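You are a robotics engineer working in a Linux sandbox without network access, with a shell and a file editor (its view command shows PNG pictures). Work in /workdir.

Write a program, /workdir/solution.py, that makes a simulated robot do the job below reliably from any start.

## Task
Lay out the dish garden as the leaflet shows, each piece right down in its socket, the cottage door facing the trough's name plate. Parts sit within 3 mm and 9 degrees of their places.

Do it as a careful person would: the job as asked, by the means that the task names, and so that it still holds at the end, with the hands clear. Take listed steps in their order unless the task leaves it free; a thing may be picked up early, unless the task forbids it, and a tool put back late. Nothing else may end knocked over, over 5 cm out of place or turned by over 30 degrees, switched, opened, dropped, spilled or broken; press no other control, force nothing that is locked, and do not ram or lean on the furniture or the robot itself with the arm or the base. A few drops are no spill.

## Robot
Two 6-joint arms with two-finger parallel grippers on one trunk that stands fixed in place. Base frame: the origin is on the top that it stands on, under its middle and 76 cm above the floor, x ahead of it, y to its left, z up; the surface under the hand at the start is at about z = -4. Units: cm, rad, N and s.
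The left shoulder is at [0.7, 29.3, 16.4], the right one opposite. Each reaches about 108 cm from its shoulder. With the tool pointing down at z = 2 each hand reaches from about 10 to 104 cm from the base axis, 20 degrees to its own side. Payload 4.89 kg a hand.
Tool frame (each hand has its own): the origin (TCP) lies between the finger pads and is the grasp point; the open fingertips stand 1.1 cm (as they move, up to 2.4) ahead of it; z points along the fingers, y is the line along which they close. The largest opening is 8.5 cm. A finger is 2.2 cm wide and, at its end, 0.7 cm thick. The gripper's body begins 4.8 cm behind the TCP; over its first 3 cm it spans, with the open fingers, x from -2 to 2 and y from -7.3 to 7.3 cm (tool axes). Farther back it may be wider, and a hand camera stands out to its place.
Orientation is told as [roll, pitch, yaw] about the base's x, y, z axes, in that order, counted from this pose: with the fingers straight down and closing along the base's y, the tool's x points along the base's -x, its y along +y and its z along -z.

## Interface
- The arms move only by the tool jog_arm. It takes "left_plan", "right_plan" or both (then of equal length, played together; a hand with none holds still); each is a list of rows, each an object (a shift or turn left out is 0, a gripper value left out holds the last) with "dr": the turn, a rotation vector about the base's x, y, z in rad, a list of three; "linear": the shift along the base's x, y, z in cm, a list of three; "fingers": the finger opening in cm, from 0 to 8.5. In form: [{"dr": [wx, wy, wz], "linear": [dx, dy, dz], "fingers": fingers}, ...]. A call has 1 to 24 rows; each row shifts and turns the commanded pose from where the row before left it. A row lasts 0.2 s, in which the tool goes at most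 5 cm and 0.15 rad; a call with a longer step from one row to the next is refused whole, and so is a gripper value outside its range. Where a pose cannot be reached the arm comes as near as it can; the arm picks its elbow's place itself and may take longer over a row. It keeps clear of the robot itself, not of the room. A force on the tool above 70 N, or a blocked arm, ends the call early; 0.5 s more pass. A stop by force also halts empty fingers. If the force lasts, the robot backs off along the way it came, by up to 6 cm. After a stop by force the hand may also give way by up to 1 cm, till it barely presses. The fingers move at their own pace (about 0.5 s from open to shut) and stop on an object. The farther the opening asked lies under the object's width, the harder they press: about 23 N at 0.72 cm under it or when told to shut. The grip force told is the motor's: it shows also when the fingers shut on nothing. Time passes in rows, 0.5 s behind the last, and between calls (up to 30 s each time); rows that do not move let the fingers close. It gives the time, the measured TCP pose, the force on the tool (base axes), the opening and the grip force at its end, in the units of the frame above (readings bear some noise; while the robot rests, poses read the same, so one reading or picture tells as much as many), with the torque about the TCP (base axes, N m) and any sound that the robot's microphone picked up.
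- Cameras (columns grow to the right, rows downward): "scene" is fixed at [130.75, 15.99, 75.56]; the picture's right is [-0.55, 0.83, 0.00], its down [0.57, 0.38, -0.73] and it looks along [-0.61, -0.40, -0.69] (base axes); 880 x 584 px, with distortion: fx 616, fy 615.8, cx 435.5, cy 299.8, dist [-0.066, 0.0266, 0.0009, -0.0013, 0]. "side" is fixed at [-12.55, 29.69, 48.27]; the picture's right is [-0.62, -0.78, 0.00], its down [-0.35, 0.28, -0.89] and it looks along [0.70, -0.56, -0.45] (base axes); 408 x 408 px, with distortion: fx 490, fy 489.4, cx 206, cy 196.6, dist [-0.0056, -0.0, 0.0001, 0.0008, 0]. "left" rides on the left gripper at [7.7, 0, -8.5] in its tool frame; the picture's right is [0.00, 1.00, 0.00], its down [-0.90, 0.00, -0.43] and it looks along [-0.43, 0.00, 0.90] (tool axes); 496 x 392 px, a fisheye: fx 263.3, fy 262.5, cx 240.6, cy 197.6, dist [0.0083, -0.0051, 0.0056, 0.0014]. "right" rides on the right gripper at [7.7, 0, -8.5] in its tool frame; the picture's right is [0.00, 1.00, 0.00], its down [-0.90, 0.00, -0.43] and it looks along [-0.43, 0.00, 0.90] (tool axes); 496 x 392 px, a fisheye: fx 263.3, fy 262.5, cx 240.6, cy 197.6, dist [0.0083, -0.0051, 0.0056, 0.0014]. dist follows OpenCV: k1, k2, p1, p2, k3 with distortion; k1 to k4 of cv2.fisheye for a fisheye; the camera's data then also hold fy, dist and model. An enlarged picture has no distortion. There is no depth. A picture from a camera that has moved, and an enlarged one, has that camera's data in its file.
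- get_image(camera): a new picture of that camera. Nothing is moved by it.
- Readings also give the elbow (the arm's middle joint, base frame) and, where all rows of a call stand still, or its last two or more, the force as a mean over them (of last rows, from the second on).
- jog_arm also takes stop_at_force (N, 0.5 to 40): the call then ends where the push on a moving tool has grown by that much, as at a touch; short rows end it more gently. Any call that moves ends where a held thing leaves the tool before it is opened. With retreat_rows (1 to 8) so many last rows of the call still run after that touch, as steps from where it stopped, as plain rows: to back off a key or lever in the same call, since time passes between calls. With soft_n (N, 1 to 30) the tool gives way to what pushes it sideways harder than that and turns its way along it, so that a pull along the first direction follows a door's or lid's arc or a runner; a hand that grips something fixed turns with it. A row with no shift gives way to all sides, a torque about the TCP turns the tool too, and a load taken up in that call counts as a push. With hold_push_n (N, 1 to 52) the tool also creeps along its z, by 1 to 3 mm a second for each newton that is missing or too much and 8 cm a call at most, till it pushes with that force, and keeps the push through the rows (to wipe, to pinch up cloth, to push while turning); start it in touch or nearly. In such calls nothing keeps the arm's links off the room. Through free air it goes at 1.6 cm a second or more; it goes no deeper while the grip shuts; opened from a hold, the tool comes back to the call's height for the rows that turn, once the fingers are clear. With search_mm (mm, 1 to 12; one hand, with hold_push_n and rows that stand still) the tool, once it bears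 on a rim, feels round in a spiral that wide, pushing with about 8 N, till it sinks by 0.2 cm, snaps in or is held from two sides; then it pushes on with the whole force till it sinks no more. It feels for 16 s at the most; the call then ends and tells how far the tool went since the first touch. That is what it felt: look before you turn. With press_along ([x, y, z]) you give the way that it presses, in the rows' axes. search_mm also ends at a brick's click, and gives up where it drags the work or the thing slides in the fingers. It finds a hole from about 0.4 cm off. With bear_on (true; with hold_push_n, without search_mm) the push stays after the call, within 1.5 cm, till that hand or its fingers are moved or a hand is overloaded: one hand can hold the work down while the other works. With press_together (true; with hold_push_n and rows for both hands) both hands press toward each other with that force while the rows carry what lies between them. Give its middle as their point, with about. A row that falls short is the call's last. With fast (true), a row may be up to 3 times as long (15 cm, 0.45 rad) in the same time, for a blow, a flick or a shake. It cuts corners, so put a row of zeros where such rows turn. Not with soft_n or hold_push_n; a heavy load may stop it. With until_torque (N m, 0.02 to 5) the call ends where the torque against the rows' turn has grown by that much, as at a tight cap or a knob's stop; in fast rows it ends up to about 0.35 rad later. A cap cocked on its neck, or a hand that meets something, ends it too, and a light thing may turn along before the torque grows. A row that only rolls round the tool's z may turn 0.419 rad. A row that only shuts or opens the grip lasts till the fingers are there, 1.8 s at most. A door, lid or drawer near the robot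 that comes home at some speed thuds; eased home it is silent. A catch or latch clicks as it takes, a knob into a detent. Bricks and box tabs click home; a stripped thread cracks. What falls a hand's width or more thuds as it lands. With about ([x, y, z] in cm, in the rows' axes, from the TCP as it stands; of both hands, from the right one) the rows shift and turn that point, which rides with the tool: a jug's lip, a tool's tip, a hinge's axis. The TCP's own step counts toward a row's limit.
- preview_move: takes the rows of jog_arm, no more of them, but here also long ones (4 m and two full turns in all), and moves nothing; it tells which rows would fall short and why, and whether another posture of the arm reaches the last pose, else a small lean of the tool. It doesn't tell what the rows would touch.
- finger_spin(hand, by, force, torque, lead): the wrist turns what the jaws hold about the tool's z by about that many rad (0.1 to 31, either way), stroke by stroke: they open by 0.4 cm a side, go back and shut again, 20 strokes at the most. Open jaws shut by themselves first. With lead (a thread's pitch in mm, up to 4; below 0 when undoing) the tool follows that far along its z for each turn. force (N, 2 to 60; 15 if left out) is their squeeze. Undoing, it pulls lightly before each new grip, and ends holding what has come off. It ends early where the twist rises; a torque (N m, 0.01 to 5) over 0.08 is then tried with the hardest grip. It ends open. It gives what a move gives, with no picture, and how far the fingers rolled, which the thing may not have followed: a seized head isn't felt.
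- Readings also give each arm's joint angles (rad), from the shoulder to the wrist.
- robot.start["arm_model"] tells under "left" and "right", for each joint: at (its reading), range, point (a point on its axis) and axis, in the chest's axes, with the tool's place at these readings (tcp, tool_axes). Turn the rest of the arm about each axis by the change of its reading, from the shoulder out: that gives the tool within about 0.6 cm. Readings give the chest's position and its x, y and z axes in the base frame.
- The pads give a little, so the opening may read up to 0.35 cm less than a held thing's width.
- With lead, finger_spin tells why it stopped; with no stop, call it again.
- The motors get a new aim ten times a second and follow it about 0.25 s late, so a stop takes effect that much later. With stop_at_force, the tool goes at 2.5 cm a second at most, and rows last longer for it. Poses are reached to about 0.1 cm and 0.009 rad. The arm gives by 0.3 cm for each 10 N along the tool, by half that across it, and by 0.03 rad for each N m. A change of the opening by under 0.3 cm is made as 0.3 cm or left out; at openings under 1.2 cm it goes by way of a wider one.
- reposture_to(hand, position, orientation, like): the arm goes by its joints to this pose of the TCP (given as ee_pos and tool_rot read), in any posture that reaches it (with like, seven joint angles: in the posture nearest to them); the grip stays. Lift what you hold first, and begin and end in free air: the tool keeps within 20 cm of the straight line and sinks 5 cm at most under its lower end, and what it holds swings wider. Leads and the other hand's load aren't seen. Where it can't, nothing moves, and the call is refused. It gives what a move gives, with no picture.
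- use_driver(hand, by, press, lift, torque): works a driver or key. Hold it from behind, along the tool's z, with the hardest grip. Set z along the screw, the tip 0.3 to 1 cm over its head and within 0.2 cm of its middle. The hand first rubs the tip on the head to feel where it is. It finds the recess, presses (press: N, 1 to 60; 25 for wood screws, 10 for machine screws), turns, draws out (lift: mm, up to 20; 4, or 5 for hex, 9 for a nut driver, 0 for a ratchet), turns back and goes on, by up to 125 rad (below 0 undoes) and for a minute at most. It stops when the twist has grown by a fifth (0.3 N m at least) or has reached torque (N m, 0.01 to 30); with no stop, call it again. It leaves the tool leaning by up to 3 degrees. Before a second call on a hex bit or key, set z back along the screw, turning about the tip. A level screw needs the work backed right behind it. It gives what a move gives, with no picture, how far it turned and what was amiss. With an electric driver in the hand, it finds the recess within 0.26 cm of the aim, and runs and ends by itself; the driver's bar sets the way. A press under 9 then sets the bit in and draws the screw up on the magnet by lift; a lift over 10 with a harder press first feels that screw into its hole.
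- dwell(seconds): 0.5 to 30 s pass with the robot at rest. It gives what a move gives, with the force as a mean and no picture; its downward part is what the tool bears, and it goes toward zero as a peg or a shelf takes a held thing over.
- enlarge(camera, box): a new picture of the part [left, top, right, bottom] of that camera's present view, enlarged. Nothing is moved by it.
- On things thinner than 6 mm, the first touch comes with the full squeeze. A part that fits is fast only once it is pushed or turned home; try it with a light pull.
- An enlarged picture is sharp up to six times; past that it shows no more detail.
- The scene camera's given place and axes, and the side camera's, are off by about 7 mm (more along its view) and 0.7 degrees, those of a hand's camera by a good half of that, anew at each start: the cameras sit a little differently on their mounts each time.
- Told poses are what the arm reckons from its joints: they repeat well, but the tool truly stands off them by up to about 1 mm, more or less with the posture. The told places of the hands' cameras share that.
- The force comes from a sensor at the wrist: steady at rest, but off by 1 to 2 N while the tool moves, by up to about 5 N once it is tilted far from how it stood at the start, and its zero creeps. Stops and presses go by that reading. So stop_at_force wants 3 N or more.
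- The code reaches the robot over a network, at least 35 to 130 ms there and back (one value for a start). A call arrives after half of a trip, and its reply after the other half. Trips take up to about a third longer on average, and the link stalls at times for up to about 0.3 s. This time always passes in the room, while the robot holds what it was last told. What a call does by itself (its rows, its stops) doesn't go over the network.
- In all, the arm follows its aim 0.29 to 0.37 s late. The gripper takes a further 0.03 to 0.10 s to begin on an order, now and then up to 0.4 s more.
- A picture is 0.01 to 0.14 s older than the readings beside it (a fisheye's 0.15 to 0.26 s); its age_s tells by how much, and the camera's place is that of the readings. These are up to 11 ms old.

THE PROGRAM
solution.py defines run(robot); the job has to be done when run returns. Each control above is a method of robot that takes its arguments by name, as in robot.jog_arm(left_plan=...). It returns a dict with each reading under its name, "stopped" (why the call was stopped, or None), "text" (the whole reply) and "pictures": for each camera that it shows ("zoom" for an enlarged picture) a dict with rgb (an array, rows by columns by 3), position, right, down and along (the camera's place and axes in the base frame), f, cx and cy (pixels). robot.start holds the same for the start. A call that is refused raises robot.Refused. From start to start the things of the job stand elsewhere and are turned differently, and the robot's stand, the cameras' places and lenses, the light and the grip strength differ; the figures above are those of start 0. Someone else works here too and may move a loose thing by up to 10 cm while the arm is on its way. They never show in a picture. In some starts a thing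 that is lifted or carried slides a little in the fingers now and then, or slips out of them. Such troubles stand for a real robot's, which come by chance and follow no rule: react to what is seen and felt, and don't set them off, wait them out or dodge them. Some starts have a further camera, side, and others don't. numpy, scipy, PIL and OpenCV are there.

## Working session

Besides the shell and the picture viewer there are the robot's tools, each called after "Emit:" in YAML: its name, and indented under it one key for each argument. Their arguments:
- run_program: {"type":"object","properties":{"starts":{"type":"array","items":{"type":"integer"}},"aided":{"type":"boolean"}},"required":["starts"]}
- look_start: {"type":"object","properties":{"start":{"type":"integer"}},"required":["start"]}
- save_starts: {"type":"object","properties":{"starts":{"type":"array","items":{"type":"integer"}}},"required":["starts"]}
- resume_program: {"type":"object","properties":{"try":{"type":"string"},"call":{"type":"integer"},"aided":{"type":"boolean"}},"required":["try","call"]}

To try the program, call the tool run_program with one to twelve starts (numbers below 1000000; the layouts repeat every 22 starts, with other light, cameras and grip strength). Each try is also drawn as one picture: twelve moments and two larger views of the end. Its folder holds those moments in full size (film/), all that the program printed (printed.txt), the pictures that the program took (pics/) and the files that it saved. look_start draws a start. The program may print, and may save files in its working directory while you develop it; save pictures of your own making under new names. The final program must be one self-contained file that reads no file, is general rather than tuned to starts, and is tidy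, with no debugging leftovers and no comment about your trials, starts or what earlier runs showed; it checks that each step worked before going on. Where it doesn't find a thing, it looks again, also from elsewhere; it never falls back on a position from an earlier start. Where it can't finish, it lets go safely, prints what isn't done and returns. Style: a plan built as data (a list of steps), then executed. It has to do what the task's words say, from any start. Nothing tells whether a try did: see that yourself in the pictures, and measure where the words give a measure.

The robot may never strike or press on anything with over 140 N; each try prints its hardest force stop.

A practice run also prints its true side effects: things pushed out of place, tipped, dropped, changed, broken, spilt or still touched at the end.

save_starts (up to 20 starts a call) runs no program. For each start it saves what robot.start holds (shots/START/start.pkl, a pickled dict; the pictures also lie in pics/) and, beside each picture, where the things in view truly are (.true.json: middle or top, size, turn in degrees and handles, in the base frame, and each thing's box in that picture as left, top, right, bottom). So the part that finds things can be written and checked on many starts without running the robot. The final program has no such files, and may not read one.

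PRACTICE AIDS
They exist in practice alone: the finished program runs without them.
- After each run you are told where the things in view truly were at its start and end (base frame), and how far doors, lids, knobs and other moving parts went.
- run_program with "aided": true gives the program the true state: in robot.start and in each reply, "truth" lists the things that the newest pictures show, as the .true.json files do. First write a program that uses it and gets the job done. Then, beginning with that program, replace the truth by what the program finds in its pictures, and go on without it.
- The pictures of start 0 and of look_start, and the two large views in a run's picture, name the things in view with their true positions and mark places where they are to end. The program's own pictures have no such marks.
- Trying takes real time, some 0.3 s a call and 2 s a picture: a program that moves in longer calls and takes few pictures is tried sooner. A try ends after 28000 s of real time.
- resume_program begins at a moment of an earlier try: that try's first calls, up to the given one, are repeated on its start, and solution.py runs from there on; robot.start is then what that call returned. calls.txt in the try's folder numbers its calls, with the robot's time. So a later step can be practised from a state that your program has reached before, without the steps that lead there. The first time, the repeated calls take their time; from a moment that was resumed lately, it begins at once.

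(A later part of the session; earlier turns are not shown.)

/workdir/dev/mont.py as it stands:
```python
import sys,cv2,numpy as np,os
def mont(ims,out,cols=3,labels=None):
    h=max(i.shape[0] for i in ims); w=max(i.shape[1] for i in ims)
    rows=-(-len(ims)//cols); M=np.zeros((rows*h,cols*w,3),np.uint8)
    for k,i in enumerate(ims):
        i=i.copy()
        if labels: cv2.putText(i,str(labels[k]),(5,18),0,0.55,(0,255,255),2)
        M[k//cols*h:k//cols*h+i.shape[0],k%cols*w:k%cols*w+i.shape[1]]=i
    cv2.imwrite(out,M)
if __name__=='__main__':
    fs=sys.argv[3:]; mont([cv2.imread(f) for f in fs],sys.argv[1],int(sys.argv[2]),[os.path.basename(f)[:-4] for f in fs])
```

```bash
cd /workdir; cat src/f_sight.py src/g_kit.py
```

```text
# ---------------------------------------------------------------- pictures and fitting shapes to them

@dataclass
class Camera:
    """How a camera really sits on its mount, its colour cast, and how far (cm) its pictures may still be off."""
    name: str
    slack: float
    mount: np.ndarray = field(default_factory=lambda: np.eye(4))
    cast: np.ndarray = field(default_factory=lambda: np.zeros(3, np.float32))


@dataclass
class View:
    """An undistorted picture, with the place of its camera and the things that may hide others in it."""
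    camera: Camera
    rgb: np.ndarray
    told: np.ndarray
    focal: float
    centre: np.ndarray
    blockers: list = field(default_factory=list)

    @classmethod
    def of(cls, camera, picture, blockers=()):
        axes = Rotation.from_matrix(np.column_stack([picture[key] for key in ("right", "down", "along")]))
        return cls(camera, np.ascontiguousarray(picture["rgb"]), pose(picture["position"], axes.as_matrix()),
                   float(picture["f"]), np.array([picture["cx"], picture["cy"]], float) - 0.5, list(blockers))

    @property
    def eye(self):
        return self.told @ self.camera.mount

    def behind(self, blockers):
        return replace(self, blockers=self.blockers + list(blockers))

    def project(self, points):
        """Pixels and depths of points."""
        local = carry(inv(self.eye), points)
        depth = np.maximum(local[..., 2], 1e-3)
        return local[..., :2] / depth[..., None] * self.focal + self.centre, depth

    def rays(self, pixels):
        flat = (np.asarray(pixels, float) - self.centre) / self.focal
        return unit(np.concatenate([flat, np.ones(flat.shape[:-1] + (1,))], axis=-1)) @ self.eye[:3, :3].T

    def holds(self, pixels, border=2):
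        return np.all((pixels > border) & (pixels < np.array(self.rgb.shape[1::-1]) - 1 - border), axis=-1)

    def sample(self, pixels, blur=0.0):
        """The picture at a grid of pixels, smoothed over about `blur` pixels."""
        size = 2 * int(blur / 2) + 1
        rgb = cv2.blur(self.rgb, (size, size)) if size > 1 else self.rgb
        pixels = pixels.astype(np.float32)
        return cv2.remap(rgb, pixels[..., 0], pixels[..., 1], cv2.INTER_LINEAR,
                         borderMode=cv2.BORDER_REPLICATE).astype(np.float32)

    def colours(self, rgb):
        return colours_of(rgb) - self.camera.cast

    def open_range(self, points):
        """How far the view reaches toward each point before a blocker ends it; 0 outside the picture."""
        flat, eye = points.reshape(-1, 3), self.eye[:3, 3]
        ranges, rays = np.where(self.holds(self.project(flat)[0]), np.inf, 0), unit(flat - eye)
        for shape, frame in self.blockers:
            middle = carry(frame, shape.middle) - eye
            close = np.flatnonzero((ranges > 0) & (middle @ middle - (rays @ middle) ** 2 < (shape.radius + 0.3) ** 2))
            for batch in np.array_split(close, -(-len(close) // 4000)) if len(close) else ():
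                depth, _ = shape.cast(carry(inv(frame), eye), rays[batch] @ frame[:3, :3], swell=0.06)
                ranges[batch] = np.minimum(ranges[batch], depth)
        return ranges.reshape(points.shape[:-1])

    def shows(self, points):
        return self.open_range(points) > np.linalg.norm(points - self.eye[:3, 3], axis=-1) - 0.2

    def sharpness(self, point):
        """Pixels to a cm at a point."""
        return self.focal / self.project(point)[1]


Edges = namedtuple("Edges", "points pixels normals paints scale")
# An edge found in a picture is a plane through the camera, in which a point of the shape should lie.
Match = namedtuple("Match", "points normals heights weights")


def visible_edges(shape, frame, view, spacing):
    """Spots where the view should show an edge of the shape, with the paints on both sides."""
    eye = carry(inv(frame), view.eye[:3, 3])
    points, tangents = shape.outline(eye, spacing)
    ranges, rays = np.linalg.norm(points - eye, axis=1), unit(points - eye)
    across = np.cross(rays, tangents)
    keep = (np.linalg.norm(across, axis=1) > 0.25) & view.shows(carry(frame, points))
    keep[keep] = shape.cast(eye, rays[keep], swell=-0.02)[0] > ranges[keep] - 0.05
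    points, tangents, across = points[keep], tangents[keep], unit(across[keep])
    sides = []
    for sign in (-1, 1):
        rays = unit(points + sign * 0.04 * across - eye)
        reach, parts = shape.cast(eye, rays)
        reach = np.minimum(reach, 1e3)
        sides.append((shape.paints[parts], reach, shape.normals(eye + reach[:, None] * rays, parts)))
    (paint_a, reach_a, normal_a), (paint_b, reach_b, normal_b) = sides
    crease = (np.abs(reach_a - reach_b) > 0.5) | (np.sum(normal_a * normal_b, axis=1) < 0.85)
    real = ((paint_a != paint_b) | (paint_a != NOTHING) & crease) & (paint_a != LEAVES) & (paint_b != LEAVES)
    pixels, depths = view.project(carry(frame, points))
    normals = unit((view.project(carry(frame, points + 0.01 * tangents))[0] - pixels)[:, ::-1] * [1, -1])
    normals *= np.sign(np.sum(normals * (view.project(carry(frame, points + 0.01 * across))[0] - pixels), axis=1))[:, None]
    found = Edges(points, pixels, normals, np.column_stack([paint_a, paint_b]), view.focal / depths)
    return Edges(*(values[real] for values in found))


def fitting_paints(paints, before, after):
    """How well the colours on both sides of possible edges suit the paints expected there."""
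    fit = 1.0
    for own, other, colours in ((paints[:, :1], paints[:, 1:], before), (paints[:, 1:], paints[:, :1], after)):
        like = likeness(colours, np.where(own == NOTHING, other, own))
        fit = fit * np.where(own == NOTHING, 1 - 0.6 * like, 0.2 + 0.8 * like)
    return fit


def match_edges(view, edges, reach):
    """Looks across each expected edge, up to `reach` cm each way, for a step between the right paints."""
    count, side = 12, 3
    if not len(edges.points):
        return Match(edges.points, edges.points, np.zeros(0), np.zeros(0))
    step = np.maximum(reach * edges.scale / count, 0.8)
    offsets = np.arange(-count - side, count + side + 1) * step[:, None]
    lines = edges.pixels[:, None] + offsets[..., None] * edges.normals[:, None]
    along = np.maximum(0.035 * edges.scale, 1.0)[:, None] * edges.normals[:, ::-1] * [1, -1]
    rgb = sum(view.sample(lines + k * along[:, None]) for k in (-1, 0, 1)) / 3
    ahead, behind = rgb[:, side + 1:1 - side], rgb[:, side - 1:-1 - side]
    change = 2 * (ahead - behind) / (ahead + behind + 4 * SHADE_FLOOR)
    light = change.mean(-1, keepdims=True)
    strength = np.sqrt(light[..., 0] ** 2 + 3 * np.sum((change - light) ** 2, -1))
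    colours = view.colours(rgb)
    score = strength / (strength + 0.15) * fitting_paints(edges.paints, colours[:, :-2 * side], colours[:, 2 * side:])
    score *= np.exp(-0.5 * (offsets[:, side:-side] / (0.8 * reach * edges.scale[:, None] + 1)) ** 2)
    peak = (strength[:, 1:-1] >= strength[:, :-2]) & (strength[:, 1:-1] >= strength[:, 2:])
    best = 1 + np.argmax(score[:, 1:-1] * peak, axis=1)
    rows = np.arange(len(best))
    low, top, high = (strength[rows, best + k] for k in (-1, 0, 1))
    offset = (best - count + np.clip((high - low) / (2 * (2 * top - low - high) + 1e-6), -0.5, 0.5)) * step
    weights = np.clip(score[rows, best] * peak[rows, best - 1] / 0.3, 0, 1) * (top > 0.04)
    found = edges.pixels + offset[:, None] * edges.normals
    normals = unit(np.cross(view.rays(found - along), view.rays(found + along)))
    return Match(edges.points, normals, normals @ view.eye[:3, 3], weights)


def misses(match, frame, shift=0.0):
    """How far each spot lies from the edge matched to it."""
    return np.sum(match.normals * (carry(frame, match.points) + shift), axis=1) - match.heights


Fit = namedtuple("Fit", "frame shifts")
EDGE_SPACING, EDGE_NOISE = 0.2, 0.07


def refine(shape, fit, views, prior, reaches=(0.6, 0.35, 0.2, 0.12), slacks=None):
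    """Moves a shape till its edges lie on those in the views, each of which may be off by its slack.

    `prior` gives, for a pose, a vector of how unlikely it is, in standard deviations.
    """
    frame, shifts = fit.frame, np.array(fit.shifts, float)
    slacks = np.repeat(slacks or [view.camera.slack for view in views], 3)
    size = 6 + 3 * len(views)
    for reach in reaches:
        matches = [match_edges(view, visible_edges(shape, shifted(frame, shift), view, EDGE_SPACING), reach)
                   for view, shift in zip(views, shifts)]
        for _ in range(3):
            doubt = prior(frame)
            slopes = np.zeros((len(doubt), size))
            slopes[:, :6] = np.array([prior(nudged(frame, twist)) - doubt for twist in 1e-4 * np.eye(6)]).T / 1e-4
            normal = slopes.T @ slopes + np.diag(np.r_[np.full(6, 0.1), slacks ** -2.0])
            pull = slopes.T @ doubt + np.r_[np.zeros(6), shifts.ravel() / slacks ** 2]
            for index, match in enumerate(matches):
                miss = misses(match, frame, shifts[index])
                slopes = np.zeros((len(miss), size))
                slopes[:, :3] = slopes[:, 6 + 3 * index:9 + 3 * index] = match.normals
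                slopes[:, 3:6] = np.cross(match.points @ frame[:3, :3].T, match.normals)
                weighted = slopes.T * match.weights / (1 + (3 * miss / reach) ** 2) / (EDGE_NOISE + reach / 4) ** 2
                normal, pull = normal + weighted @ slopes, pull + weighted @ miss
            step = -np.linalg.solve(normal, pull)
            frame, shifts = nudged(frame, step[:6]), shifts + step[6:].reshape(-1, 3)
    return Fit(frame, shifts)


def near(frame, shift_spread, turn_spread, axes=np.eye(3), about=np.zeros(3)):
    """A prior: the pose is close to this one, with spreads along and round these axes at a point of its own."""
    def prior(other):
        shift = (carry(other, about) - carry(frame, about)) @ axes
        return np.r_[shift / shift_spread, turn_of(other[:3, :3] @ frame[:3, :3].T) @ axes / turn_spread]
    return prior


class Patch:
    """A small square of a view, taken across the line of sight to a spot."""

    def __init__(self, view, spot, half, cell):
        self.spot, self.cell, self.eye = spot, cell, view.eye[:3, 3]
        self.sight, self.range = unit(spot - self.eye), np.linalg.norm(spot - self.eye)
        right = unit(np.cross(view.eye[:3, 1], self.sight))
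        self.axes = np.array([right, np.cross(self.sight, right)])
        points = self.grid(half)
        self.colours = view.colours(view.sample(view.project(points)[0], cell * view.sharpness(spot)))
        self.open_range = view.open_range(points)
        self.shown = np.float32(self.open_range > self.range - 2.0)
        self.maps = {}

    def grid(self, half):
        steps = np.arange(-int(half / self.cell), int(half / self.cell) + 1) * self.cell
        return self.spot + np.stack(np.meshgrid(steps, steps), axis=-1) @ self.axes

    def cells(self, points):
        """Column and row offsets from the middle cell at which points are seen."""
        rays = points - self.eye
        return rays @ self.axes.T * (self.range / (rays @ self.sight))[..., None] / self.cell

    def like(self, paint):
        if paint not in self.maps:
            self.maps[paint] = np.float32(likeness(self.colours, paint))
        return self.maps[paint]

    def paints(self, shape, rotation):
        """The depths and paints that a shape would show with its middle at the spot."""
        rays = unit(self.grid(shape.radius + 0.5) - self.eye)
        depths, parts = shape.cast(shape.middle + (self.eye - self.spot) @ rotation, rays.reshape(-1, 3) @ rotation)
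        return depths.reshape(rays.shape[:2]), shape.paints[parts].reshape(rays.shape[:2])

    def sketch(self, shape, rotation):
        """Those depths, and for each paint its cells and the ones just outside the shape beside them."""
        depths, paints = self.paints(shape, rotation)
        kernel = np.ones((2 * int(0.45 / self.cell) + 1,) * 2, np.uint8)
        outside = (cv2.dilate(np.uint8(paints == LEAVES), kernel, iterations=2) == 0) & (paints == NOTHING)
        areas = {paint: paints == paint for paint in np.unique(paints[paints > LEAVES])}
        return depths, [(paint, own, (cv2.dilate(np.uint8(own), kernel) > 0) & outside) for paint, own in areas.items()]

    def scores(self, shape, rotation):
        """For each place of the shape's middle: how well its paints agree, and what share of it is in sight."""
        depths, areas = self.sketch(shape, rotation)
        inside = sum((own for _, own, _ in areas), np.zeros(depths.shape, np.float32))
        shown = cv2.matchTemplate(self.shown, inside, cv2.TM_CCORR)
        agreed = sum(cv2.matchTemplate(self.like(paint) * self.shown, np.float32(own) - around, cv2.TM_CCORR)
                     for paint, own, around in areas)
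        return agreed / np.maximum(shown, 0.3 * inside.sum() + 1), shown / (inside.sum() + 1)


def agreement(shape, frame, view):
    """From 0 to 1, how well a view bears out the paints and edges of a shape; and how much that view counts."""
    middle = carry(frame, shape.middle)
    patch = Patch(view, middle, shape.radius + 0.5, 0.12)
    depths, areas = patch.sketch(shape, frame[:3, :3])
    shown, behind = patch.open_range > depths - 0.2, patch.open_range > patch.range + 1.0
    seen = sum(np.sum(own & shown) for _, own, _ in areas)
    if seen < 20:
        return 0.0, 0.0
    paints = sum(patch.like(paint)[own & shown].sum() - 0.5 * patch.like(paint)[around & behind].sum()
                 for paint, own, around in areas) / seen
    match = match_edges(view, visible_edges(shape, frame, view, EDGE_SPACING), 0.15)
    close = match.weights * np.exp(-0.5 * (misses(match, frame) / (0.06 + 0.8 / view.sharpness(middle))) ** 2)
    share = seen / np.isfinite(depths).sum()
    return (max(paints, 0) + close.sum() / max(len(close), 1)) / 2, share * min(np.sqrt(view.sharpness(middle) / 40), 1)


def quality(shape, fit, views):
    """The agreement of all views together; it sinks where they hardly show the shape."""
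    agreed, counts = np.array([agreement(shape, shifted(fit.frame, shift), view)
                               for view, shift in zip(views, fit.shifts)]).T
    strain = max(np.linalg.norm(shift) / view.camera.slack for view, shift in zip(views, fit.shifts))
    return agreed @ counts / max(counts.sum(), 0.3) - 0.02 * max(strain - 3, 0)
# ---------------------------------------------------------------- the kit

def peg(paint, radius, length, chamfer, at=(0, 0)):
    return lathe(paint, [(radius - chamfer, 0), (radius, 1.6 * chamfer), (radius, length)], at, 16)


def plug_parts(paint, crown):
    return [lathe("soil", [(0.96, 0), (1.2, 0.5)]), lathe(paint, [(1.2, 0.5), (1.2, 2.86)]),
            lathe("leaves", [(0.95, 2.86), *crown], sides=10)]


def toadstool_parts(paint):
    return [peg("stem", 0.35, 1.15, 0.1), lathe("stem", [(0.55, 1.15), (0.45, 2.6)], sides=16),
            lathe(paint, [(1.15, 2.6), (1.25, 3.1), (1.15, 3.5), (0.88, 3.87), (0.45, 4.12), (0.1, 4.19)])]


PARTS = {
    "echeveria": plug_parts("teal", [(1.3, 3.4), (1.2, 4.2), (0.4, 5.0)]),
    "nerve plant": plug_parts("pink", [(1.5, 3.3), (1.4, 4.3), (0.6, 4.8)]),
    "fern": plug_parts("lime", [(1.3, 3.8), (1.2, 5.0), (0.6, 5.5)]),
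    "cottage": [
        stack("stone", [(2.05, 1.55, 0), (2.3, 1.8, 0.3), (2.3, 1.8, 1.05)]),
        stack("plaster", [(2.3, 1.8, 1.05), (2.3, 1.8, 4.2)]), stack("recess", [(1.46, 0.96, 4.1), (1.46, 0.96, 4.205)]),
        cuboid("blue", (0.5, 1.6), (1.7, 1.82), (1.07, 3.23)), cuboid("amber", (-1.72, -0.31), (1.7, 1.82), (2.0, 3.23))],
    "cottage roof": [
        stack("brick", [(1.25, 0.75, 0), (1.4, 0.9, 0.2), (1.4, 0.9, 0.7)]),
        stack("brick", [(2.7, 2.2, 0.7), (2.7, 2.2, 1.5), (2.7, 0, 3.3)]),
        stack("flue", [(0.55, 0.55, 2.75), (0.55, 0.55, 2.856), (0.55, 0, 3.306)], (-1.2, 0))],
    "chimney": [
        stack("stone", [(0.38, 0.38, 0), (0.5, 0.5, 0.2), (0.5, 0.5, 2.0)]), stack("stone", [(0.7, 0.7, 2.0), (0.7, 0.7, 3.4)]),
        lathe("clay", [(0.4, 3.4), (0.4, 3.5)], sides=12)],
    "beehive": [
        peg("soil", 0.5, 1.17, 0.15), lathe("straw", [(1.3, 1.17), (1.25, 1.96), (1.09, 2.76), (0.81, 3.46), (0.37, 4.1)])],
    "bridge": [
        peg("soil", 0.3, 1.7, 0.09, (-2.4, 0)), peg("soil", 0.3, 1.7, 0.09, (2.4, 0)),
        *arch("deck", 3.1, (-0.97, 0.97), (1.4, 1.9), 0.8),
        *arch("rail", 3.1, (0.97, 1.21), (1.4, 3.0), 0.8), *arch("rail", 3.1, (-1.21, -0.97), (1.4, 3.0), 0.8)],
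    "well": [
        stack("stone", [(1.1, 1.1, 0), (1.3, 1.3, 0.25), (1.3, 1.3, 0.9)]), lathe("stone", [(1.29, 0.9), (1.29, 2.4)]),
        lathe("water", [(0.9, 2.3), (0.9, 2.405)], sides=16),
        *[stack("timber", [(0.19, 0.19, 2.4), (0.19, 0.19, 4.0)], (x, 0)) for x in (-1.03, 1.03)],
        stack("timber", [(1.5, 1.3, 4.0), (1.5, 1.3, 4.1), (1.5, 0, 5.3)])],
    "yellow toadstool": toadstool_parts("yellow"),
    "red toadstool": toadstool_parts("red"),
    "fence": [
        *[lathe("white", [(0.3, 0), (0.3, 4.0)], (x, 0), 16) for x in (-2, 2)],
        *[stack("white", [(0.25, 0.22, 1.52), (0.25, 0.22, 3.74)], (x, 0)) for x in (-1.2, -0.4, 0.4, 1.2)],
        *[stack("white", [(2, 0.12, z - 0.17), (2, 0.12, z + 0.17)]) for z in (2.0, 3.1)]],
    "lantern post": [
        peg("stone", 0.5, 1.2, 0.16), lathe("stone", [(1.2, 1.2), (1.2, 1.73), (0.6, 2.12)]),
        lathe("stone", [(0.6, 2.12), (0.6, 3.6)], sides=16), lathe("stone", [(0.35, 3.6), (0.35, 4.1), (0.24, 4.3)], sides=16)],
    "firebox": [
        lathe("stone", [(1.15, 0), (1.15, 1.8)]), lathe("panes", [(1.16, 0.46), (1.16, 1.4)]),
        lathe("stone", [(0.35, 1.8), (0.35, 2.2), (0.24, 2.4)], sides=16), lathe("bore", [(0.43, -0.005), (0.43, 0.1)], sides=16)],
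    "lantern roof": [
        lathe("slate", [(1.7, 0), (1.7, 0.8), (0.48, 1.62)]), lathe("slate", [(0.48, 1.62), (0.3, 2.2)], sides=16)],
}


class Kind:
    """A sort of piece: its shape, how often it repeats round its upright axis (0: round), and its telltale paint."""

    def __init__(self, name, repeats, mark):
        self.name, self.repeats, self.mark = name, repeats, PAINT_NAMES.index(mark)
        self.shape = Shape(PARTS[name])
        self.body = Shape([part for part in PARTS[name] if part.paint != "leaves"])

    def yaws(self, step):
        return np.arange(0, 360 / self.repeats, step) * DEG if self.repeats else np.zeros(1)

    def upright(self):
        return spin(np.outer(self.yaws(15), Z))

    def look_alikes(self):
        """Turns about its middle after which the piece may look much the same."""
        turns = [np.pi * X] + [np.pi / 2 * Z, np.pi * Y] * (self.repeats in (1, 2))
        return [pose(self.shape.middle, spin(turn)) @ pose(-self.shape.middle) for turn in turns]

    def tumbled(self):
        """Rotations that cover all the ways in which the piece can lie."""
        leans = [spin(heading * Z) @ spin(tilt * DEG * Y) for tilt in (25, 50, 70, 90, 110, 135, 160, 180)
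                 for heading in np.linspace(0, 2 * np.pi, int(1.5 + 15 * np.sin(tilt * DEG)), endpoint=False)]
        return (np.array(leans)[:, None] @ spin(np.outer(self.yaws(30), Z))).reshape(-1, 3, 3)


KINDS = {kind.name: kind for kind in (
    Kind("echeveria", 0, "teal"), Kind("nerve plant", 0, "pink"), Kind("fern", 0, "lime"),
    Kind("cottage", 1, "plaster"), Kind("cottage roof", 1, "brick"), Kind("chimney", 4, "stone"),
    Kind("beehive", 0, "straw"), Kind("bridge", 2, "rail"), Kind("well", 2, "stone"),
    Kind("yellow toadstool", 0, "yellow"), Kind("red toadstool", 0, "red"), Kind("fence", 2, "white"),
    Kind("lantern post", 0, "stone"), Kind("firebox", 0, "stone"), Kind("lantern roof", 0, "slate"),
)}
```

```bash
cd /workdir; cat src/h_bench.py src/i_finding.py
```

```text
# ---------------------------------------------------------------- the trough, its board, and what hides them

ROUND_SOCKETS = [(-10.8, -5.6, 1.2), (-6.0, -5.5, 1.2), (2.0, -5.5, 1.2), (-10.6, 0.0, 0.5), (-5.2, 1.2, 0.3),
                 (-0.4, 1.2, 0.3), (11.0, 1.4, 0.35), (-10.1, 5.8, 0.5), (-5.6, 6.2, 0.35),
                 (1.8, 6.6, 0.3), (5.8, 6.6, 0.3), (8.0, 6.6, 0.3), (12.0, 6.6, 0.3)]
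SQUARE_SOCKETS = [(8.7, -4.5, 2.31, 1.81), (4.7, 1.7, 1.31, 1.31)]
RING_Z, RING_WIDTH = 0.665, 0.383
# The blocks on the board that the kit came in: middle, half sizes and top.
HOLDERS = [(-47.25, -12.5, 1.15, 1.15, -1.8), (-39.25, -12.5, 2.0, 2.0, -2.0), (-47.25, 1.9, 3.25, 0.86, -1.8),
           (-39.25, 1.9, 2.86, 0.86, -1.8), (-39.25, -5.2, 2.86, 0.86, -1.8), (-39.25, 9.0, 1.85, 1.85, -2.0),
           (-31.25, 9.0, 0.97, 0.97, -1.8), (-31.25, 1.9, 1.15, 1.15, -1.8), (-31.25, -5.2, 0.97, 0.97, -1.8),
           (20.8, 9.0, 1.15, 1.15, -1.8), (20.8, -5.2, 1.85, 1.85, -2.0), (20.8, -12.5, 1.85, 1.85, -2.0)]
BENCH = [block(TABLE_X, TABLE_Y, (-80, TABLE_Z)), block(BOARD_X, BOARD_Y, (-9, BOARD_Z)),
         block(TROUGH_X, TROUGH_Y, (-9, MOSS_Z)),
         *[block((x - 0.35, x + 0.35), TROUGH_Y, (-9, TROUGH_TOP)) for x in (-13.55, 13.55)],
         *[block(TROUGH_X, (y - 0.35, y + 0.35), (-9, TROUGH_TOP)) for y in (-9.05, 9.05)],
         *[block((x - a, x + a), (y - b, y + b), (-9, top)) for x, y, a, b, top in HOLDERS]]


def ring_parts():
    parts = []
    for paint, grown, zs in (("ring", RING_WIDTH, (RING_Z - 0.004, RING_Z)), ("moss", 0, (RING_Z - 0.002, RING_Z + 0.002))):
        parts += [lathe(paint, [(r + grown, z) for z in zs], (x, y), 16 if r < 1 else 24) for x, y, r in ROUND_SOCKETS]
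        parts += [stack(paint, [(a + grown, b + grown, z) for z in zs], (x, y)) for x, y, a, b in SQUARE_SOCKETS]
    return parts


def shape_of(solids):
    signs = np.array([[i, j, k] for i in (-1, 1) for j in (-1, 1) for k in (-1, 1)])
    return Shape([Part("wood", carry(solid.frame, signs * solid.half)) for solid in solids])


def hull_of(balls):
    ways = unit([[i, j, k] for i in (-1, 0, 1) for j in (-1, 0, 1) for k in (-1, 0, 1) if (i + j + k) % 2])
    return Part("wood", (balls[:, None, :3] + 1.15 * balls[:, None, 3:] * ways).reshape(-1, 3))


RINGS = Shape(ring_parts())
BOARD = Shape([cuboid("wood", BOARD_X, BOARD_Y, (TABLE_Z, BOARD_Z))])
SCREENS = [shape_of(BENCH[1:]), shape_of([FURNITURE[name] for name in ("leaflet", "counter")])]
IMPASSABLE = BENCH[:3] + [FURNITURE[name] for name in ("leaflet", "leaflet stand", "wall", "counter", "robot's table")]
LINK_SHAPES = [Shape([hull_of(balls[k:k + 4]) for k in range(0, len(balls) - 1, 3)]) for balls in LINK_BALLS]


@lru_cache(maxsize=None)
def finger_shape(opening):
    face, tip = opening / 2, fingertip(opening)
    finger = [cuboid("wood", (-1.15, 1.15), (face, face + 0.8), (tip - 3.8, tip)),
              stack("wood", [(0.8, 0.35, tip - 0.4), (0.9, 0.75, tip - 1.6), (0.9, 0.75, tip - 4)], (0, face + 0.8)),
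              hull_of(finger_balls(opening)[38:54])]
    return Shape(finger + [Part("wood", part.corners * [1, -1, 1]) for part in finger])


def arm_blockers(side, q, tool, opening, own_camera):
    """The shapes of an arm; for the camera that rides on it, only its fingers matter."""
    fingers = [(finger_shape(round(opening, 1)), tool)]
    if own_camera:
        return fingers
    links = [(shape, MIRROR[side] @ frame[0]) for shape, frame in zip(LINK_SHAPES, link_frames(q))]
    return fingers + links + [(HAND_SHAPE, tool)]


HAND_SHAPE = Shape([hull_of(BODY_BALLS)])


def within(points, xs, ys, border=0.0):
    return ((np.abs(points[..., 0] - np.mean(xs)) < np.ptp(xs) / 2 + border)
            & (np.abs(points[..., 1] - np.mean(ys)) < np.ptp(ys) / 2 + border))


def ground_under(trough, points):
    """The height of the table, the board or the moss under points."""
    local = carry(inv(trough), points)
    return np.select([within(local, TROUGH_X, TROUGH_Y), within(local, BOARD_X, BOARD_Y)], [MOSS_Z, BOARD_Z], TABLE_Z)


def level_grid(xs, ys, z, cell):
    x, y = np.meshgrid(np.arange(xs[0], xs[1] + 1e-6, cell), np.arange(ys[0], ys[1] + 1e-6, cell))
    return np.stack([x, y, np.full(x.shape, z)], axis=-1)


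def moss_pattern(points):
    """Where, among level points of the trough's frame, moss is to be seen."""
    sockets = [drum(r, (-9, 9), (x, y)) for x, y, r in ROUND_SOCKETS]
    sockets += [block((x - a, x + a), (y - b, y + b), (-9, 9)) for x, y, a, b in SQUARE_SOCKETS]
    rings = np.abs(distance_to(sockets, points, 1.0) - RING_WIDTH / 2) < 0.3
    stream = np.abs(points[..., 0] + 2.8) < 0.8
    return np.float32(within(points, (-13.2, 13.2), (-8.7, 8.7)) & ~rings & ~stream)


def spot_trough(view, middle, span, yaws, cell):
    """The trough's pose that suits a view best within `span` of `middle`, and how well it does."""
    half = 18.0
    points = level_grid(*((at - span - half, at + span + half) for at in middle[:2]), RING_Z, cell)
    pixels = view.project(points)[0]
    moss = likeness(view.colours(view.sample(pixels, cell * view.sharpness(middle))), PAINT_NAMES.index("moss"))
    moss = np.float32(moss * view.holds(pixels))
    square = level_grid((-half, half), (-half, half), 0, cell)
    best = (-1.0, None)
    for yaw in yaws:
        pattern = moss_pattern(square @ spin(yaw * Z))
        scores = cv2.matchTemplate(moss, pattern, cv2.TM_CCOEFF) / (pattern.var() * pattern.size)
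        _, score, _, (column, row) = cv2.minMaxLoc(scores)
        if score > best[0]:
            best = (score, pose([*(points[row, column, :2] + half), 0], spin(yaw * Z)))
    return best


def yaw_of(frame):
    return np.arctan2(frame[1, 0], frame[0, 0])


def find_trough(view):
    """The trough's pose in a wide view of the table, or None."""
    _, rough = spot_trough(view, np.array([60.0, 0, 0]), 55, np.arange(0, 180, 5) * DEG, 0.5)
    yaws = yaw_of(rough) + (np.arange(-4, 5) + [[0], [180]]).ravel() * DEG
    score, frame = spot_trough(view, rough[:3, 3], 3, yaws, 0.2)
    return frame if score > 0.4 else None


def calibrate(trough, views):
    """Sets the mounts and colour casts of the views' cameras by the rings on the moss; gives the trough's pose."""
    cameras = list({view.camera.name: view.camera for view in views}.values())
    owners = [[camera.name for camera in cameras].index(view.camera.name) for view in views]
    spreads = np.r_[3.0, 3.0, 0.02, np.concatenate([MOUNT_SPREADS[camera.name == "scene"] for camera in cameras]),
                    np.full(3 * len(views), 0.04)]
    seen = []
    for view in views:
        rough = spot_trough(view, trough[:3, 3], 3.5, yaw_of(trough) + np.arange(-1, 2) * DEG, 0.15)[1]
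        fit = refine(RINGS, Fit(rough, [np.zeros(3)]), [view], near(rough, 0.7, 0.02), (0.4, 0.2))
        match = match_edges(view, visible_edges(RINGS, fit.frame, view, 0.4), 0.1)
        trust = np.abs(misses(match, fit.frame, fit.shifts[0])) < 0.1
        seen.append((match._replace(weights=match.weights * trust), view.eye))

    def unpack(values):
        mounts = values[3:3 + 6 * len(cameras)].reshape(-1, 6)
        return (nudged(trough, np.r_[values[:2], 0, 0, 0, values[2]]), pose(mounts[:, :3], spin(mounts[:, 3:])),
                values[3 + mounts.size:].reshape(-1, 3))

    def residuals(scaled):
        frame, mounts, shifts = unpack(scaled * spreads)
        return np.concatenate([scaled] + [
            misses(match, eye @ inv(view.told @ mounts[owner]) @ shifted(frame, shift)) * match.weights / EDGE_NOISE
            for view, owner, shift, (match, eye) in zip(views, owners, shifts, seen)])

    trough, mounts, _ = unpack(least_squares(residuals, np.zeros(len(spreads)), max_nfev=8).x * spreads)
    board = carry(trough, np.vstack([level_grid((-25, 24), (11, 15), BOARD_Z, 0.5).reshape(-1, 3),
                                     level_grid((-22, -16), (-14, 11), BOARD_Z, 0.5).reshape(-1, 3)]))
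    for camera, mount in zip(cameras, mounts):
        camera.mount = mount
        samples = np.vstack([view.sample(view.project(board)[0][None])[0][view.shows(board)]
                             for view in views if view.camera is camera])
        if len(samples) > 50:
            camera.cast = np.float32(np.median(colours_of(samples), axis=0) - BOARD_COLOUR)
    return trough


MOUNT_SPREADS = {False: [0.3, 0.3, 0.6, 0.006, 0.006, 0.006], True: [0.6, 0.6, 1.0, 0.012, 0.012, 0.012]}
# ---------------------------------------------------------------- finding pieces

Finding = namedtuple("Finding", "quality frame standing")
UNSEEN = Finding(0.0, None, False)
SURE, LIKELY = 0.75, 0.55
HALF_TURN = pose(rotation=spin(np.pi * Z))


def tilt_of(frame):
    return angle_between(frame[..., :3, 2], Z)


def standing_on(level, frame):
    """A prior: the piece stands upright at this level, near this pose."""
    def prior(other):
        return np.r_[other[:2, 2] / 0.004, (other[2, 3] - level) / 0.04, other[:2, 3] - frame[:2, 3]]
    return prior


def best_of(findings):
    return max([UNSEEN, *findings], key=lambda finding: finding.quality)


def facing(shape, frame, views):
    """How much better the colours suit this pose than the one half a turn on, over the cm2 where they differ."""
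    total = 0.0
    for view in views:
        patch = Patch(view, carry(frame, shape.middle), shape.radius + 0.5, 0.1)
        (depths, ours), (_, theirs) = (patch.paints(shape, turned[:3, :3]) for turned in (frame, frame @ HALF_TURN))
        cells = (ours != theirs) & (np.minimum(ours, theirs) > LEAVES) & (patch.open_range > depths - 0.2)
        if cells.any():
            (a, peak_a), (b, peak_b) = (paint_density(patch.colours[cells], paints[cells]) for paints in (ours, theirs))
            total += np.log((a / peak_a + 0.01) / (b / peak_b + 0.01)).sum() * patch.cell ** 2
    return total


class Search:
    """Looks in some views for a piece of a kind whose middle is within `span` of a spot."""

    def __init__(self, kind, views, spot, span, trough):
        self.kind, self.shape, self.views, self.trough = kind, kind.shape, views, trough
        steps = np.arange(-span, span + 1e-6, 0.2)
        places = spot + np.stack(np.meshgrid(steps, steps, np.arange(-2.1, 2.2, 0.3)), axis=-1).reshape(-1, 3)
        self.places = places[distance_to(IMPASSABLE, carry(inv(trough), places), 1.0) > 0.2]
        self.heights = self.places[:, 2] - ground_under(trough, self.places)
        self.patches = [Patch(view, spot, self.shape.radius + 2.0 + span, 0.2) for view in views]
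        self.worths = [min(np.sqrt(view.sharpness(spot) / 40), 1) for view in views]
        size = len(self.patches[0].shown) - len(self.patches[0].grid(self.shape.radius + 0.5)) + 1
        self.lookups = [np.clip(np.round(patch.cells(self.places)).astype(int) + size // 2, 0, size - 1) @ [1, size]
                        for patch in self.patches]

    def placed(self, rotation, count=None):
        """The score and pose of the best place for this rotation, by the paints in the first `count` views."""
        if not len(self.places):
            return -1.0, None
        agreed = counted = 0.0
        for patch, worth, lookup in zip(self.patches[:count], self.worths, self.lookups):
            score, share = patch.scores(self.shape, rotation)
            agreed, counted = agreed + (worth * score * share).ravel()[lookup], counted + (worth * share).ravel()[lookup]
        gap = np.abs(self.heights + ((self.kind.body.corners - self.shape.middle) @ rotation[2]).min())
        scores = agreed / np.maximum(counted, 0.3) - 0.08 * np.minimum(gap, 1.5)
        best = scores.argmax()
        return scores[best], pose(self.places[best] - rotation @ self.shape.middle, rotation)

    def rough(self, rotations, count):
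        if len(rotations) > 100:
            rotations = sorted(rotations, key=lambda rotation: -self.placed(rotation, 1)[0])[:60]
        found = sorted((self.placed(rotation) for rotation in rotations), key=lambda entry: -entry[0])
        return [frame for score, frame in found[:count] if score > max(0.25, found[0][0] - 0.2)]

    def settle(self, frame, standing):
        """What comes of fitting the piece's edges, starting at this pose."""
        level = min((TABLE_Z, BOARD_Z, MOSS_Z), key=lambda z: abs(z - frame[2, 3]))
        prior = standing_on(level, frame) if standing else near(frame, 0.4, 0.3, about=self.shape.middle)
        fit = refine(self.shape, Fit(frame, np.zeros((len(self.views), 3))), self.views, prior, (0.5, 0.3, 0.15))
        if self.kind.repeats == 1 and facing(self.shape, fit.frame, self.views) < 0:
            fit = fit._replace(frame=fit.frame @ HALF_TURN)
        sunk = -distance_to(IMPASSABLE, carry(inv(self.trough) @ fit.frame, self.kind.body.corners), 1.0).min()
        doubt = 0.3 * max(sunk - 0.4, 0) + (0 if standing else 0.04 + 0.015 * tilt_of(fit.frame))
        return Finding(quality(self.shape, fit, self.views) - doubt, fit.frame, standing)

    def standing(self):
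        return best_of(self.settle(frame, True) for frame in self.rough(self.kind.upright(), 2))

    def around(self, frame):
        """The best finding that starts from about this pose's rotation, or from one that looks alike."""
        turned = [self.placed((frame @ turn)[:3, :3])[1] for turn in [np.eye(4)] + self.kind.look_alikes()]
        return best_of(self.settle(start, False) for start in turned if start is not None)

    def tumbled(self):
        frames = self.rough(np.concatenate([self.kind.upright(), self.kind.tumbled()]), 6)
        best = best_of(self.settle(frame, False) for frame in frames)
        return best_of([best, self.around(best.frame)]) if best.quality > 0.35 else best


def marked_spots(view, marks, trough):
    """For each of these paints, the places on the table where the view shows a patch of it, with its strength."""
    cell = 0.3
    points = carry(trough, level_grid((TABLE_X[0] - 3, TABLE_X[1]), (TABLE_Y[0], TABLE_Y[1] + 2), 0, cell))
    points[..., 2] = ground_under(trough, points) + 1.6
    shown = view.shows(points) & (distance_to(IMPASSABLE[3:], carry(inv(trough), points), 2.0) > 0.9)
    if not shown.any():
        return {}
    colours = view.colours(view.sample(view.project(points)[0], 0.2 * np.median(view.sharpness(points[shown]))))
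    spots = {}
    for mark in marks:
        like = np.float32(likeness(colours, mark) * shown)
        blobs = cv2.GaussianBlur(like, (0, 0), 0.7 / cell) - cv2.GaussianBlur(like, (0, 0), 2.5 / cell)
        peaks = (blobs > 0.12) & (blobs >= cv2.dilate(blobs, np.ones((15, 15), np.uint8)))
        spots[mark] = list(zip(blobs[peaks], points[peaks]))
    return spots


def views_of(views, spot, count=2):
    """The views that show a spot best, each from another place."""
    probes = spot + 1.5 * np.vstack([np.eye(3), -np.eye(3)[:2], np.zeros(3)])
    ranked = sorted(((view.shows(probes).mean() ** 2 * np.sqrt(view.sharpness(spot)), index)
                     for index, view in enumerate(views)), reverse=True)
    chosen = []
    for worth, index in ranked:
        sight = views[index].eye[:3, 3] - spot
        if worth > 0.4 and all(angle_between(sight, other.eye[:3, 3] - spot) > 0.1 for other in chosen):
            chosen.append(views[index])
    return chosen[:count]


@dataclass(eq=False)
class Piece:
    kind: Kind
    frame: np.ndarray = None
    standing: bool = False
    seated: bool = False

    @property
    def middle(self):
        return carry(self.frame, self.kind.shape.middle)


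def in_the_way(pieces, but=None):
    return [(piece.kind.shape, piece.frame) for piece in pieces if piece.frame is not None and piece is not but]


def is_taken(pieces, point):
    return any(shape.distance(carry(inv(frame), point)) < 0.5 for shape, frame in in_the_way(pieces))


def discover(pieces, views, trough):
    """Looks through the views for the pieces whose places aren't known, the surest first."""
    marks = {piece.kind.mark for piece in pieces if piece.frame is None}
    spots = {mark: [] for mark in marks}
    for view in views:
        for mark, found in marked_spots(view.behind(in_the_way(pieces)), marks, trough).items():
            spots[mark] += found
    for thorough, enough in ((False, SURE), (True, LIKELY)):
        open_views = [view.behind(in_the_way(pieces)) for view in views]
        offers = []
        for kind in dict.fromkeys(piece.kind for piece in pieces if piece.frame is None):
            for spot in distinct(spots[kind.mark])[:12]:
                chosen = views_of(open_views, spot)
                if chosen and not is_taken(pieces, spot):
                    search = Search(kind, chosen, spot, 2.6, trough)
                    offers.append((best_of([search.standing(), search.tumbled() if thorough else UNSEEN]), kind))
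        for finding, kind in sorted(offers, key=lambda offer: -offer[0].quality):
            piece = next((piece for piece in pieces if piece.kind is kind and piece.frame is None), None)
            if piece and finding.quality > enough and not is_taken(pieces, carry(finding.frame, kind.shape.middle)):
                piece.frame, piece.standing, piece.finding = finding.frame, finding.standing, finding


def distinct(spots):
    """The spots by falling strength, without those that lie by a stronger one."""
    kept = []
    for _, spot in sorted(spots, key=lambda entry: -entry[0]):
        if all(np.linalg.norm(spot - other) > 2.2 for other in kept):
            kept.append(spot)
    return kept
```

```bash
cd /workdir; cat dev/rig0.py dev/collect.py; cat dev/lib.py
```

```text
class Rig0:
    def __init__(s,robot,space):
        s.robot,s.space=robot,space; s.log=[]; s.out=open('out.txt','w'); s.take(robot.start); s.t0=time.time(); s.aim={h:s.tool(h) for h in SIDES}
    def say(s,*a): print(*a,file=s.out,flush=True)
    def take(s,r):
        s.last=r
        for h in SIDES: s.space.postures[h]=np.delete(r[h+'_joint angles'],2)
        s.odd=[(k,r[k]) for k in r if 'leant' in k or 'out of reach' in k]
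        if r['stopped'] or s.odd: s.say('STOP',r['stopped'],s.odd,s.space.postures); print('STOP',r['stopped'])
        return r
    def tool(s,h): return pose(s.last[h+'_ee_pos'],Rotation.from_euler('xyz',s.last[h+'_tool_rot']).as_matrix()@TOOL_DOWN)
    def follow(s,h,path,slow=1.0,fingers=None,settle=1):
        rows=[]; at=s.aim[h]
        for a,b in zip(path,path[1:]):
            n=max(2,int(joint_distance(a,b)/0.5)); q=np.linspace(a,b,n); T=tool_at(h,q)
            room=s.space.travel_room(h,q); pace=np.clip(0.4+room/4,0.4,1)*slow
            cost=np.maximum(np.linalg.norm(np.diff(T[:,:3,3],axis=0),axis=1)/4.6,np.linalg.norm(turn_of(T[1:,:3,:3]@np.swapaxes(T[:-1,:3,:3],1,2)),axis=1)/0.135)/pace[1:]
            cum=np.r_[0,np.cumsum(cost)]; m=int(np.ceil(cum[-1]))
            for t in tool_at(h,a+np.interp(np.linspace(0,cum[-1],m+1)[1:],cum,np.linspace(0,1,n))[:,None]*(b-a)):
                rows.append({'linear':(t[:3,3]-at[:3,3]).tolist(),'dr':turn_of(t[:3,:3]@at[:3,:3].T).tolist()}); at=t
            rows+=[{}]*settle
        if fingers is not None: rows[0]['fingers']=fingers
        for k in range(0,len(rows),24):
            r=s.take(s.robot.jog_arm(**{h+'_plan':[x or {'linear':[0,0,0]} for x in rows[k:k+24]]}))
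            if r['stopped'] or s.odd: s.aim[h]=s.tool(h); return False
        s.aim[h]=at
        s.say(h,len(rows),'rows; q err',(s.space.postures[h]-path[-1]).round(3),'pos err',(s.tool(h)[:3,3]-at[:3,3]).round(2),'rot err',turn_of(s.tool(h)[:3,:3]@at[:3,:3].T).round(3),'t',s.last['clock'],round(time.time()-s.t0))
        return True
    def goto(s,h,q,**k):
        p=s.space.route(h,q)
        if p is None: s.say('no route',h,q); return False
        return s.follow(h,p,**k)
    def pic(s,h,box=None,tag=None):
        if box is None: r=s.robot.get_image(camera=h); p=r['pictures'][h]
        else: r=s.robot.enlarge(camera=h,box=[int(b) for b in box]); p=r['pictures']['zoom']
        s.log.append(dict(cam=h,box=box,tag=tag,pic=p,state={k:v for k,v in s.last.items() if k not in('pictures','text','truth')})); return p
    def save(s): pickle.dump(s.log,open('log.pkl','wb'))
def proj(c,P):
    P=np.asarray(P,float)-c['position']; V=np.stack([P@c['right'],P@c['down'],P@c['along']],-1)
    x,y=V[...,0]/V[...,2],V[...,1]/V[...,2]
    if c.get('model')=='fisheye':
        r=np.hypot(V[...,0],V[...,1]); t=np.arctan2(r,V[...,2]); x,y=V[...,0]/r*t,V[...,1]/r*t
    elif c.get('model')=='radial':
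        k=c['dist']; r2=x*x+y*y; g=1+k[0]*r2+k[1]*r2*r2; x,y=x*g,y*g
    return np.stack([c['f']*x+c['cx'],c['f']*y+c['cy']],-1)
def direction(az,el): return np.array([np.cos(az*DEG)*np.cos(el*DEG),np.sin(az*DEG)*np.cos(el*DEG),np.sin(el*DEG)])
def run(robot):
    things=robot.start['truth']
    things=things['things'] if isinstance(things,dict) else things
    f=np.mean([t['centre'] for t in things if t['name']=='picket fence'],0)[:2]-[40.5,-20.95]
    sp=Space(pose([*(f+[79.4,-18.9]),0])); g=Rig0(robot,sp); C=sp.trough[:3,3]
    sc=robot.start['pictures']['scene']
    park={'left':joints_for('left',pose([45,40,22],spin(-.5*Z)@TOOL_DOWN))[0][0],'right':joints_for('right',pose([100,-25,22],spin(-.8*Y)@TOOL_DOWN))[0][0]}
    g.goto('left',park['left'],fingers=5.0)
    for x in(-45,-17,12):
        uv=proj(sc,[C+[x+a,b,c] for a in(-18,18) for b in(-26,22) for c in(-4,3)])
        g.pic('scene',[*np.maximum(uv.min(0),0),*np.minimum(uv.max(0),[879,583])],('tile',x))
    for t in things:
        u,v=proj(sc,t['centre'])
        if 74<u<806 and 49<v<535: g.pic('scene',[u-73,v-48,u+73,v+48],t)
    lift=sp.postures['right'][1]
    if lift<-0.08:
        for k in sorted(range(len(ELBOW_GATE)),key=lambda k:abs(ELBOW_GATE[k,1]-lift)):
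            p=sp.route('right',ELBOW_GATE[k],effort=30)
            if p: break
        if not g.follow('right',p+list(ELBOW_GATE[k+1:]),slow=0.8,fingers=5.0): g.save(); return
    def view(h,P,d,dist,half,tag):
        for n,q in enumerate(viewing_postures(sp,h,np.array(P,float),d,dist)):
            p=sp.route(h,q,effort=100)
            if p:
                if not g.follow(h,p,settle=2):
                    if g.last['stopped']: raise RuntimeError('stop')
                    return False
                c=robot.start['pictures'][h].copy(); T=g.tool(h)@CAMERA_IN_TOOL
                c.update(position=T[:3,3],right=T[:3,0],down=T[:3,1],along=T[:3,2])
                u,v=proj(c,P); g.pic(h,[max(u-half,0),max(v-half,0),min(u+half,495),min(v+half,391)],tag); return True
            if n>2: break
        g.say('no view',h,P); return False
    try:
        for az,el in((180,80),(90,55),(0,70),(150,45)): view('right',C,direction(az,el),32,125,'trough')
        for t in things:
            if t['centre'][0]>f[0]+80:
                for az,el in((180,65),(110,35)): view('right',t['centre'],direction(az,el),21,48,t)
        g.goto('right',park['right'])
        for az,el in((150,80),(90,50),(180,50),(30,60)): view('left',C,direction(az,el),32,125,'trough')
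        for az,el in((90,75),(60,28)):
            for t in sorted(things,key=lambda t:t['centre'][0]*(1 if el<50 else -1)):
                if t['centre'][0]<=f[0]+80: view('left',t['centre'],direction(az,el),21,48,t)
    except RuntimeError: pass
    g.save()
import glob,os,sys
os.environ.setdefault('OPENBLAS_NUM_THREADS','1')
for _f in sorted(glob.glob('/workdir/src/[a-z]_*.py')): exec(compile(open(_f).read(),_f,'exec'))
import pickle,json,time
sys.path.insert(0,'/workdir/dev')
from mont import mont
np.set_printoptions(precision=2,suppress=True,linewidth=160)
def start(i): return pickle.load(open(f'/workdir/shots/{i}/start.pkl','rb'))
def truth(i):
    T={}
    for f in glob.glob(f'/workdir/shots/{i}/pics/000_*.true.json'):
        for th in json.load(open(f))['things']: T[(th['name'],tuple(th['centre']))]=th
    return list(T.values())
def stand(i):
    f=[t['centre'] for t in truth(i) if t['name']=='picket fence']; f=np.mean(f,0); return np.round(f[:2]-[40.5,-20.95])
def logs(runs=(0,17,3,21,14,5),tag='012'):
    out=[]
    for i in runs:
        for e in pickle.load(open(f'/workdir/runs/{tag}_start{i}/log.pkl','rb')): e['start']=i; out.append(e)
    return out
def draw(view,items,scale=1,reach=None):
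    im=cv2.resize(view.rgb[...,::-1],None,fx=scale,fy=scale,interpolation=cv2.INTER_AREA if scale<1 else cv2.INTER_CUBIC).copy()
    for sh,fr in items:
        e=visible_edges(sh,fr,view,0.08)
        for p in e.pixels: cv2.circle(im,tuple(np.round(((p+.5)*scale-.5)*8).astype(int)),6,(0,255,0),-1,cv2.LINE_AA,3)
    return im
TNAME={'plug echeveria':'echeveria','plug nerve plant':'nerve plant','plug fern':'fern','cottage':'cottage','cottage roof':'cottage roof','cottage chimney':'chimney','straw beehive':'beehive','garden bridge':'bridge','wishing well':'well','red':'red toadstool','yellow':'yellow toadstool','picket fence':'fence','lantern post':'lantern post','lantern firebox':'firebox','lantern roof':'lantern roof'}

O=np.array([79.8,-19.275,0])
def undist(cam,p,zoom=1):
    K=np.array([[p['f'],0,p['cx']-.5],[0,p.get('fy',p['f']),p['cy']-.5],[0,0,1]]); K2=K.copy(); K2[1,1]=K[0,0]
    im=cv2.undistort(np.ascontiguousarray(p['rgb']),K,np.array(p['dist'],float),None,K2); q=dict(p); q['rgb']=im; return View.of(cam,q)
def blockers_of(state,cam):
    out=[]
    for h in SIDES:
        T=pose(state[h+'_ee_pos'],Rotation.from_euler('xyz',state[h+'_tool_rot']).as_matrix()@TOOL_DOWN)
        out+=arm_blockers(h,np.delete(state[h+'_joint angles'],2),T,state[h+'_opening'],h==cam)
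    return out
def kname(t): return TNAME.get(t['name'],'toadstool')
def new_pieces(): return [Piece(k) for k in KINDS.values()]+[Piece(KINDS['fence'])]
def compare(p,T):
    """error of piece against the truth list"""
    if p.frame is None: return None
    c=[t for t in T if kname(t)==p.kind.name or (kname(t)=='toadstool' and 'toadstool' in p.kind.name)]
    t=min(c,key=lambda t:np.linalg.norm(t['centre']-p.middle)); mid=carry(p.frame,[0,0,t['size'][2]/2])
    dy=(yaw_of(p.frame)/DEG-t['yaw']-180); per=360/max(p.kind.repeats,1); dy=(dy+per/2)%per-per/2 if p.kind.repeats and t['tilt']<30 else 0
    return mid-t['centre'],tilt_of(p.frame)/DEG,t['tilt'],dy
def logviews(i,cal):
    T,c=cal[i]; cams={n:Camera(n,.2 if n=='scene' else .06,*c[n]) for n in c}; L=logs([i])
    for e in L: e['view']=View.of(cams[e['cam']],e['pic'],blockers_of(e['state'],e['cam'])+[(s,T) for s in SCREENS])
    return T,L
```

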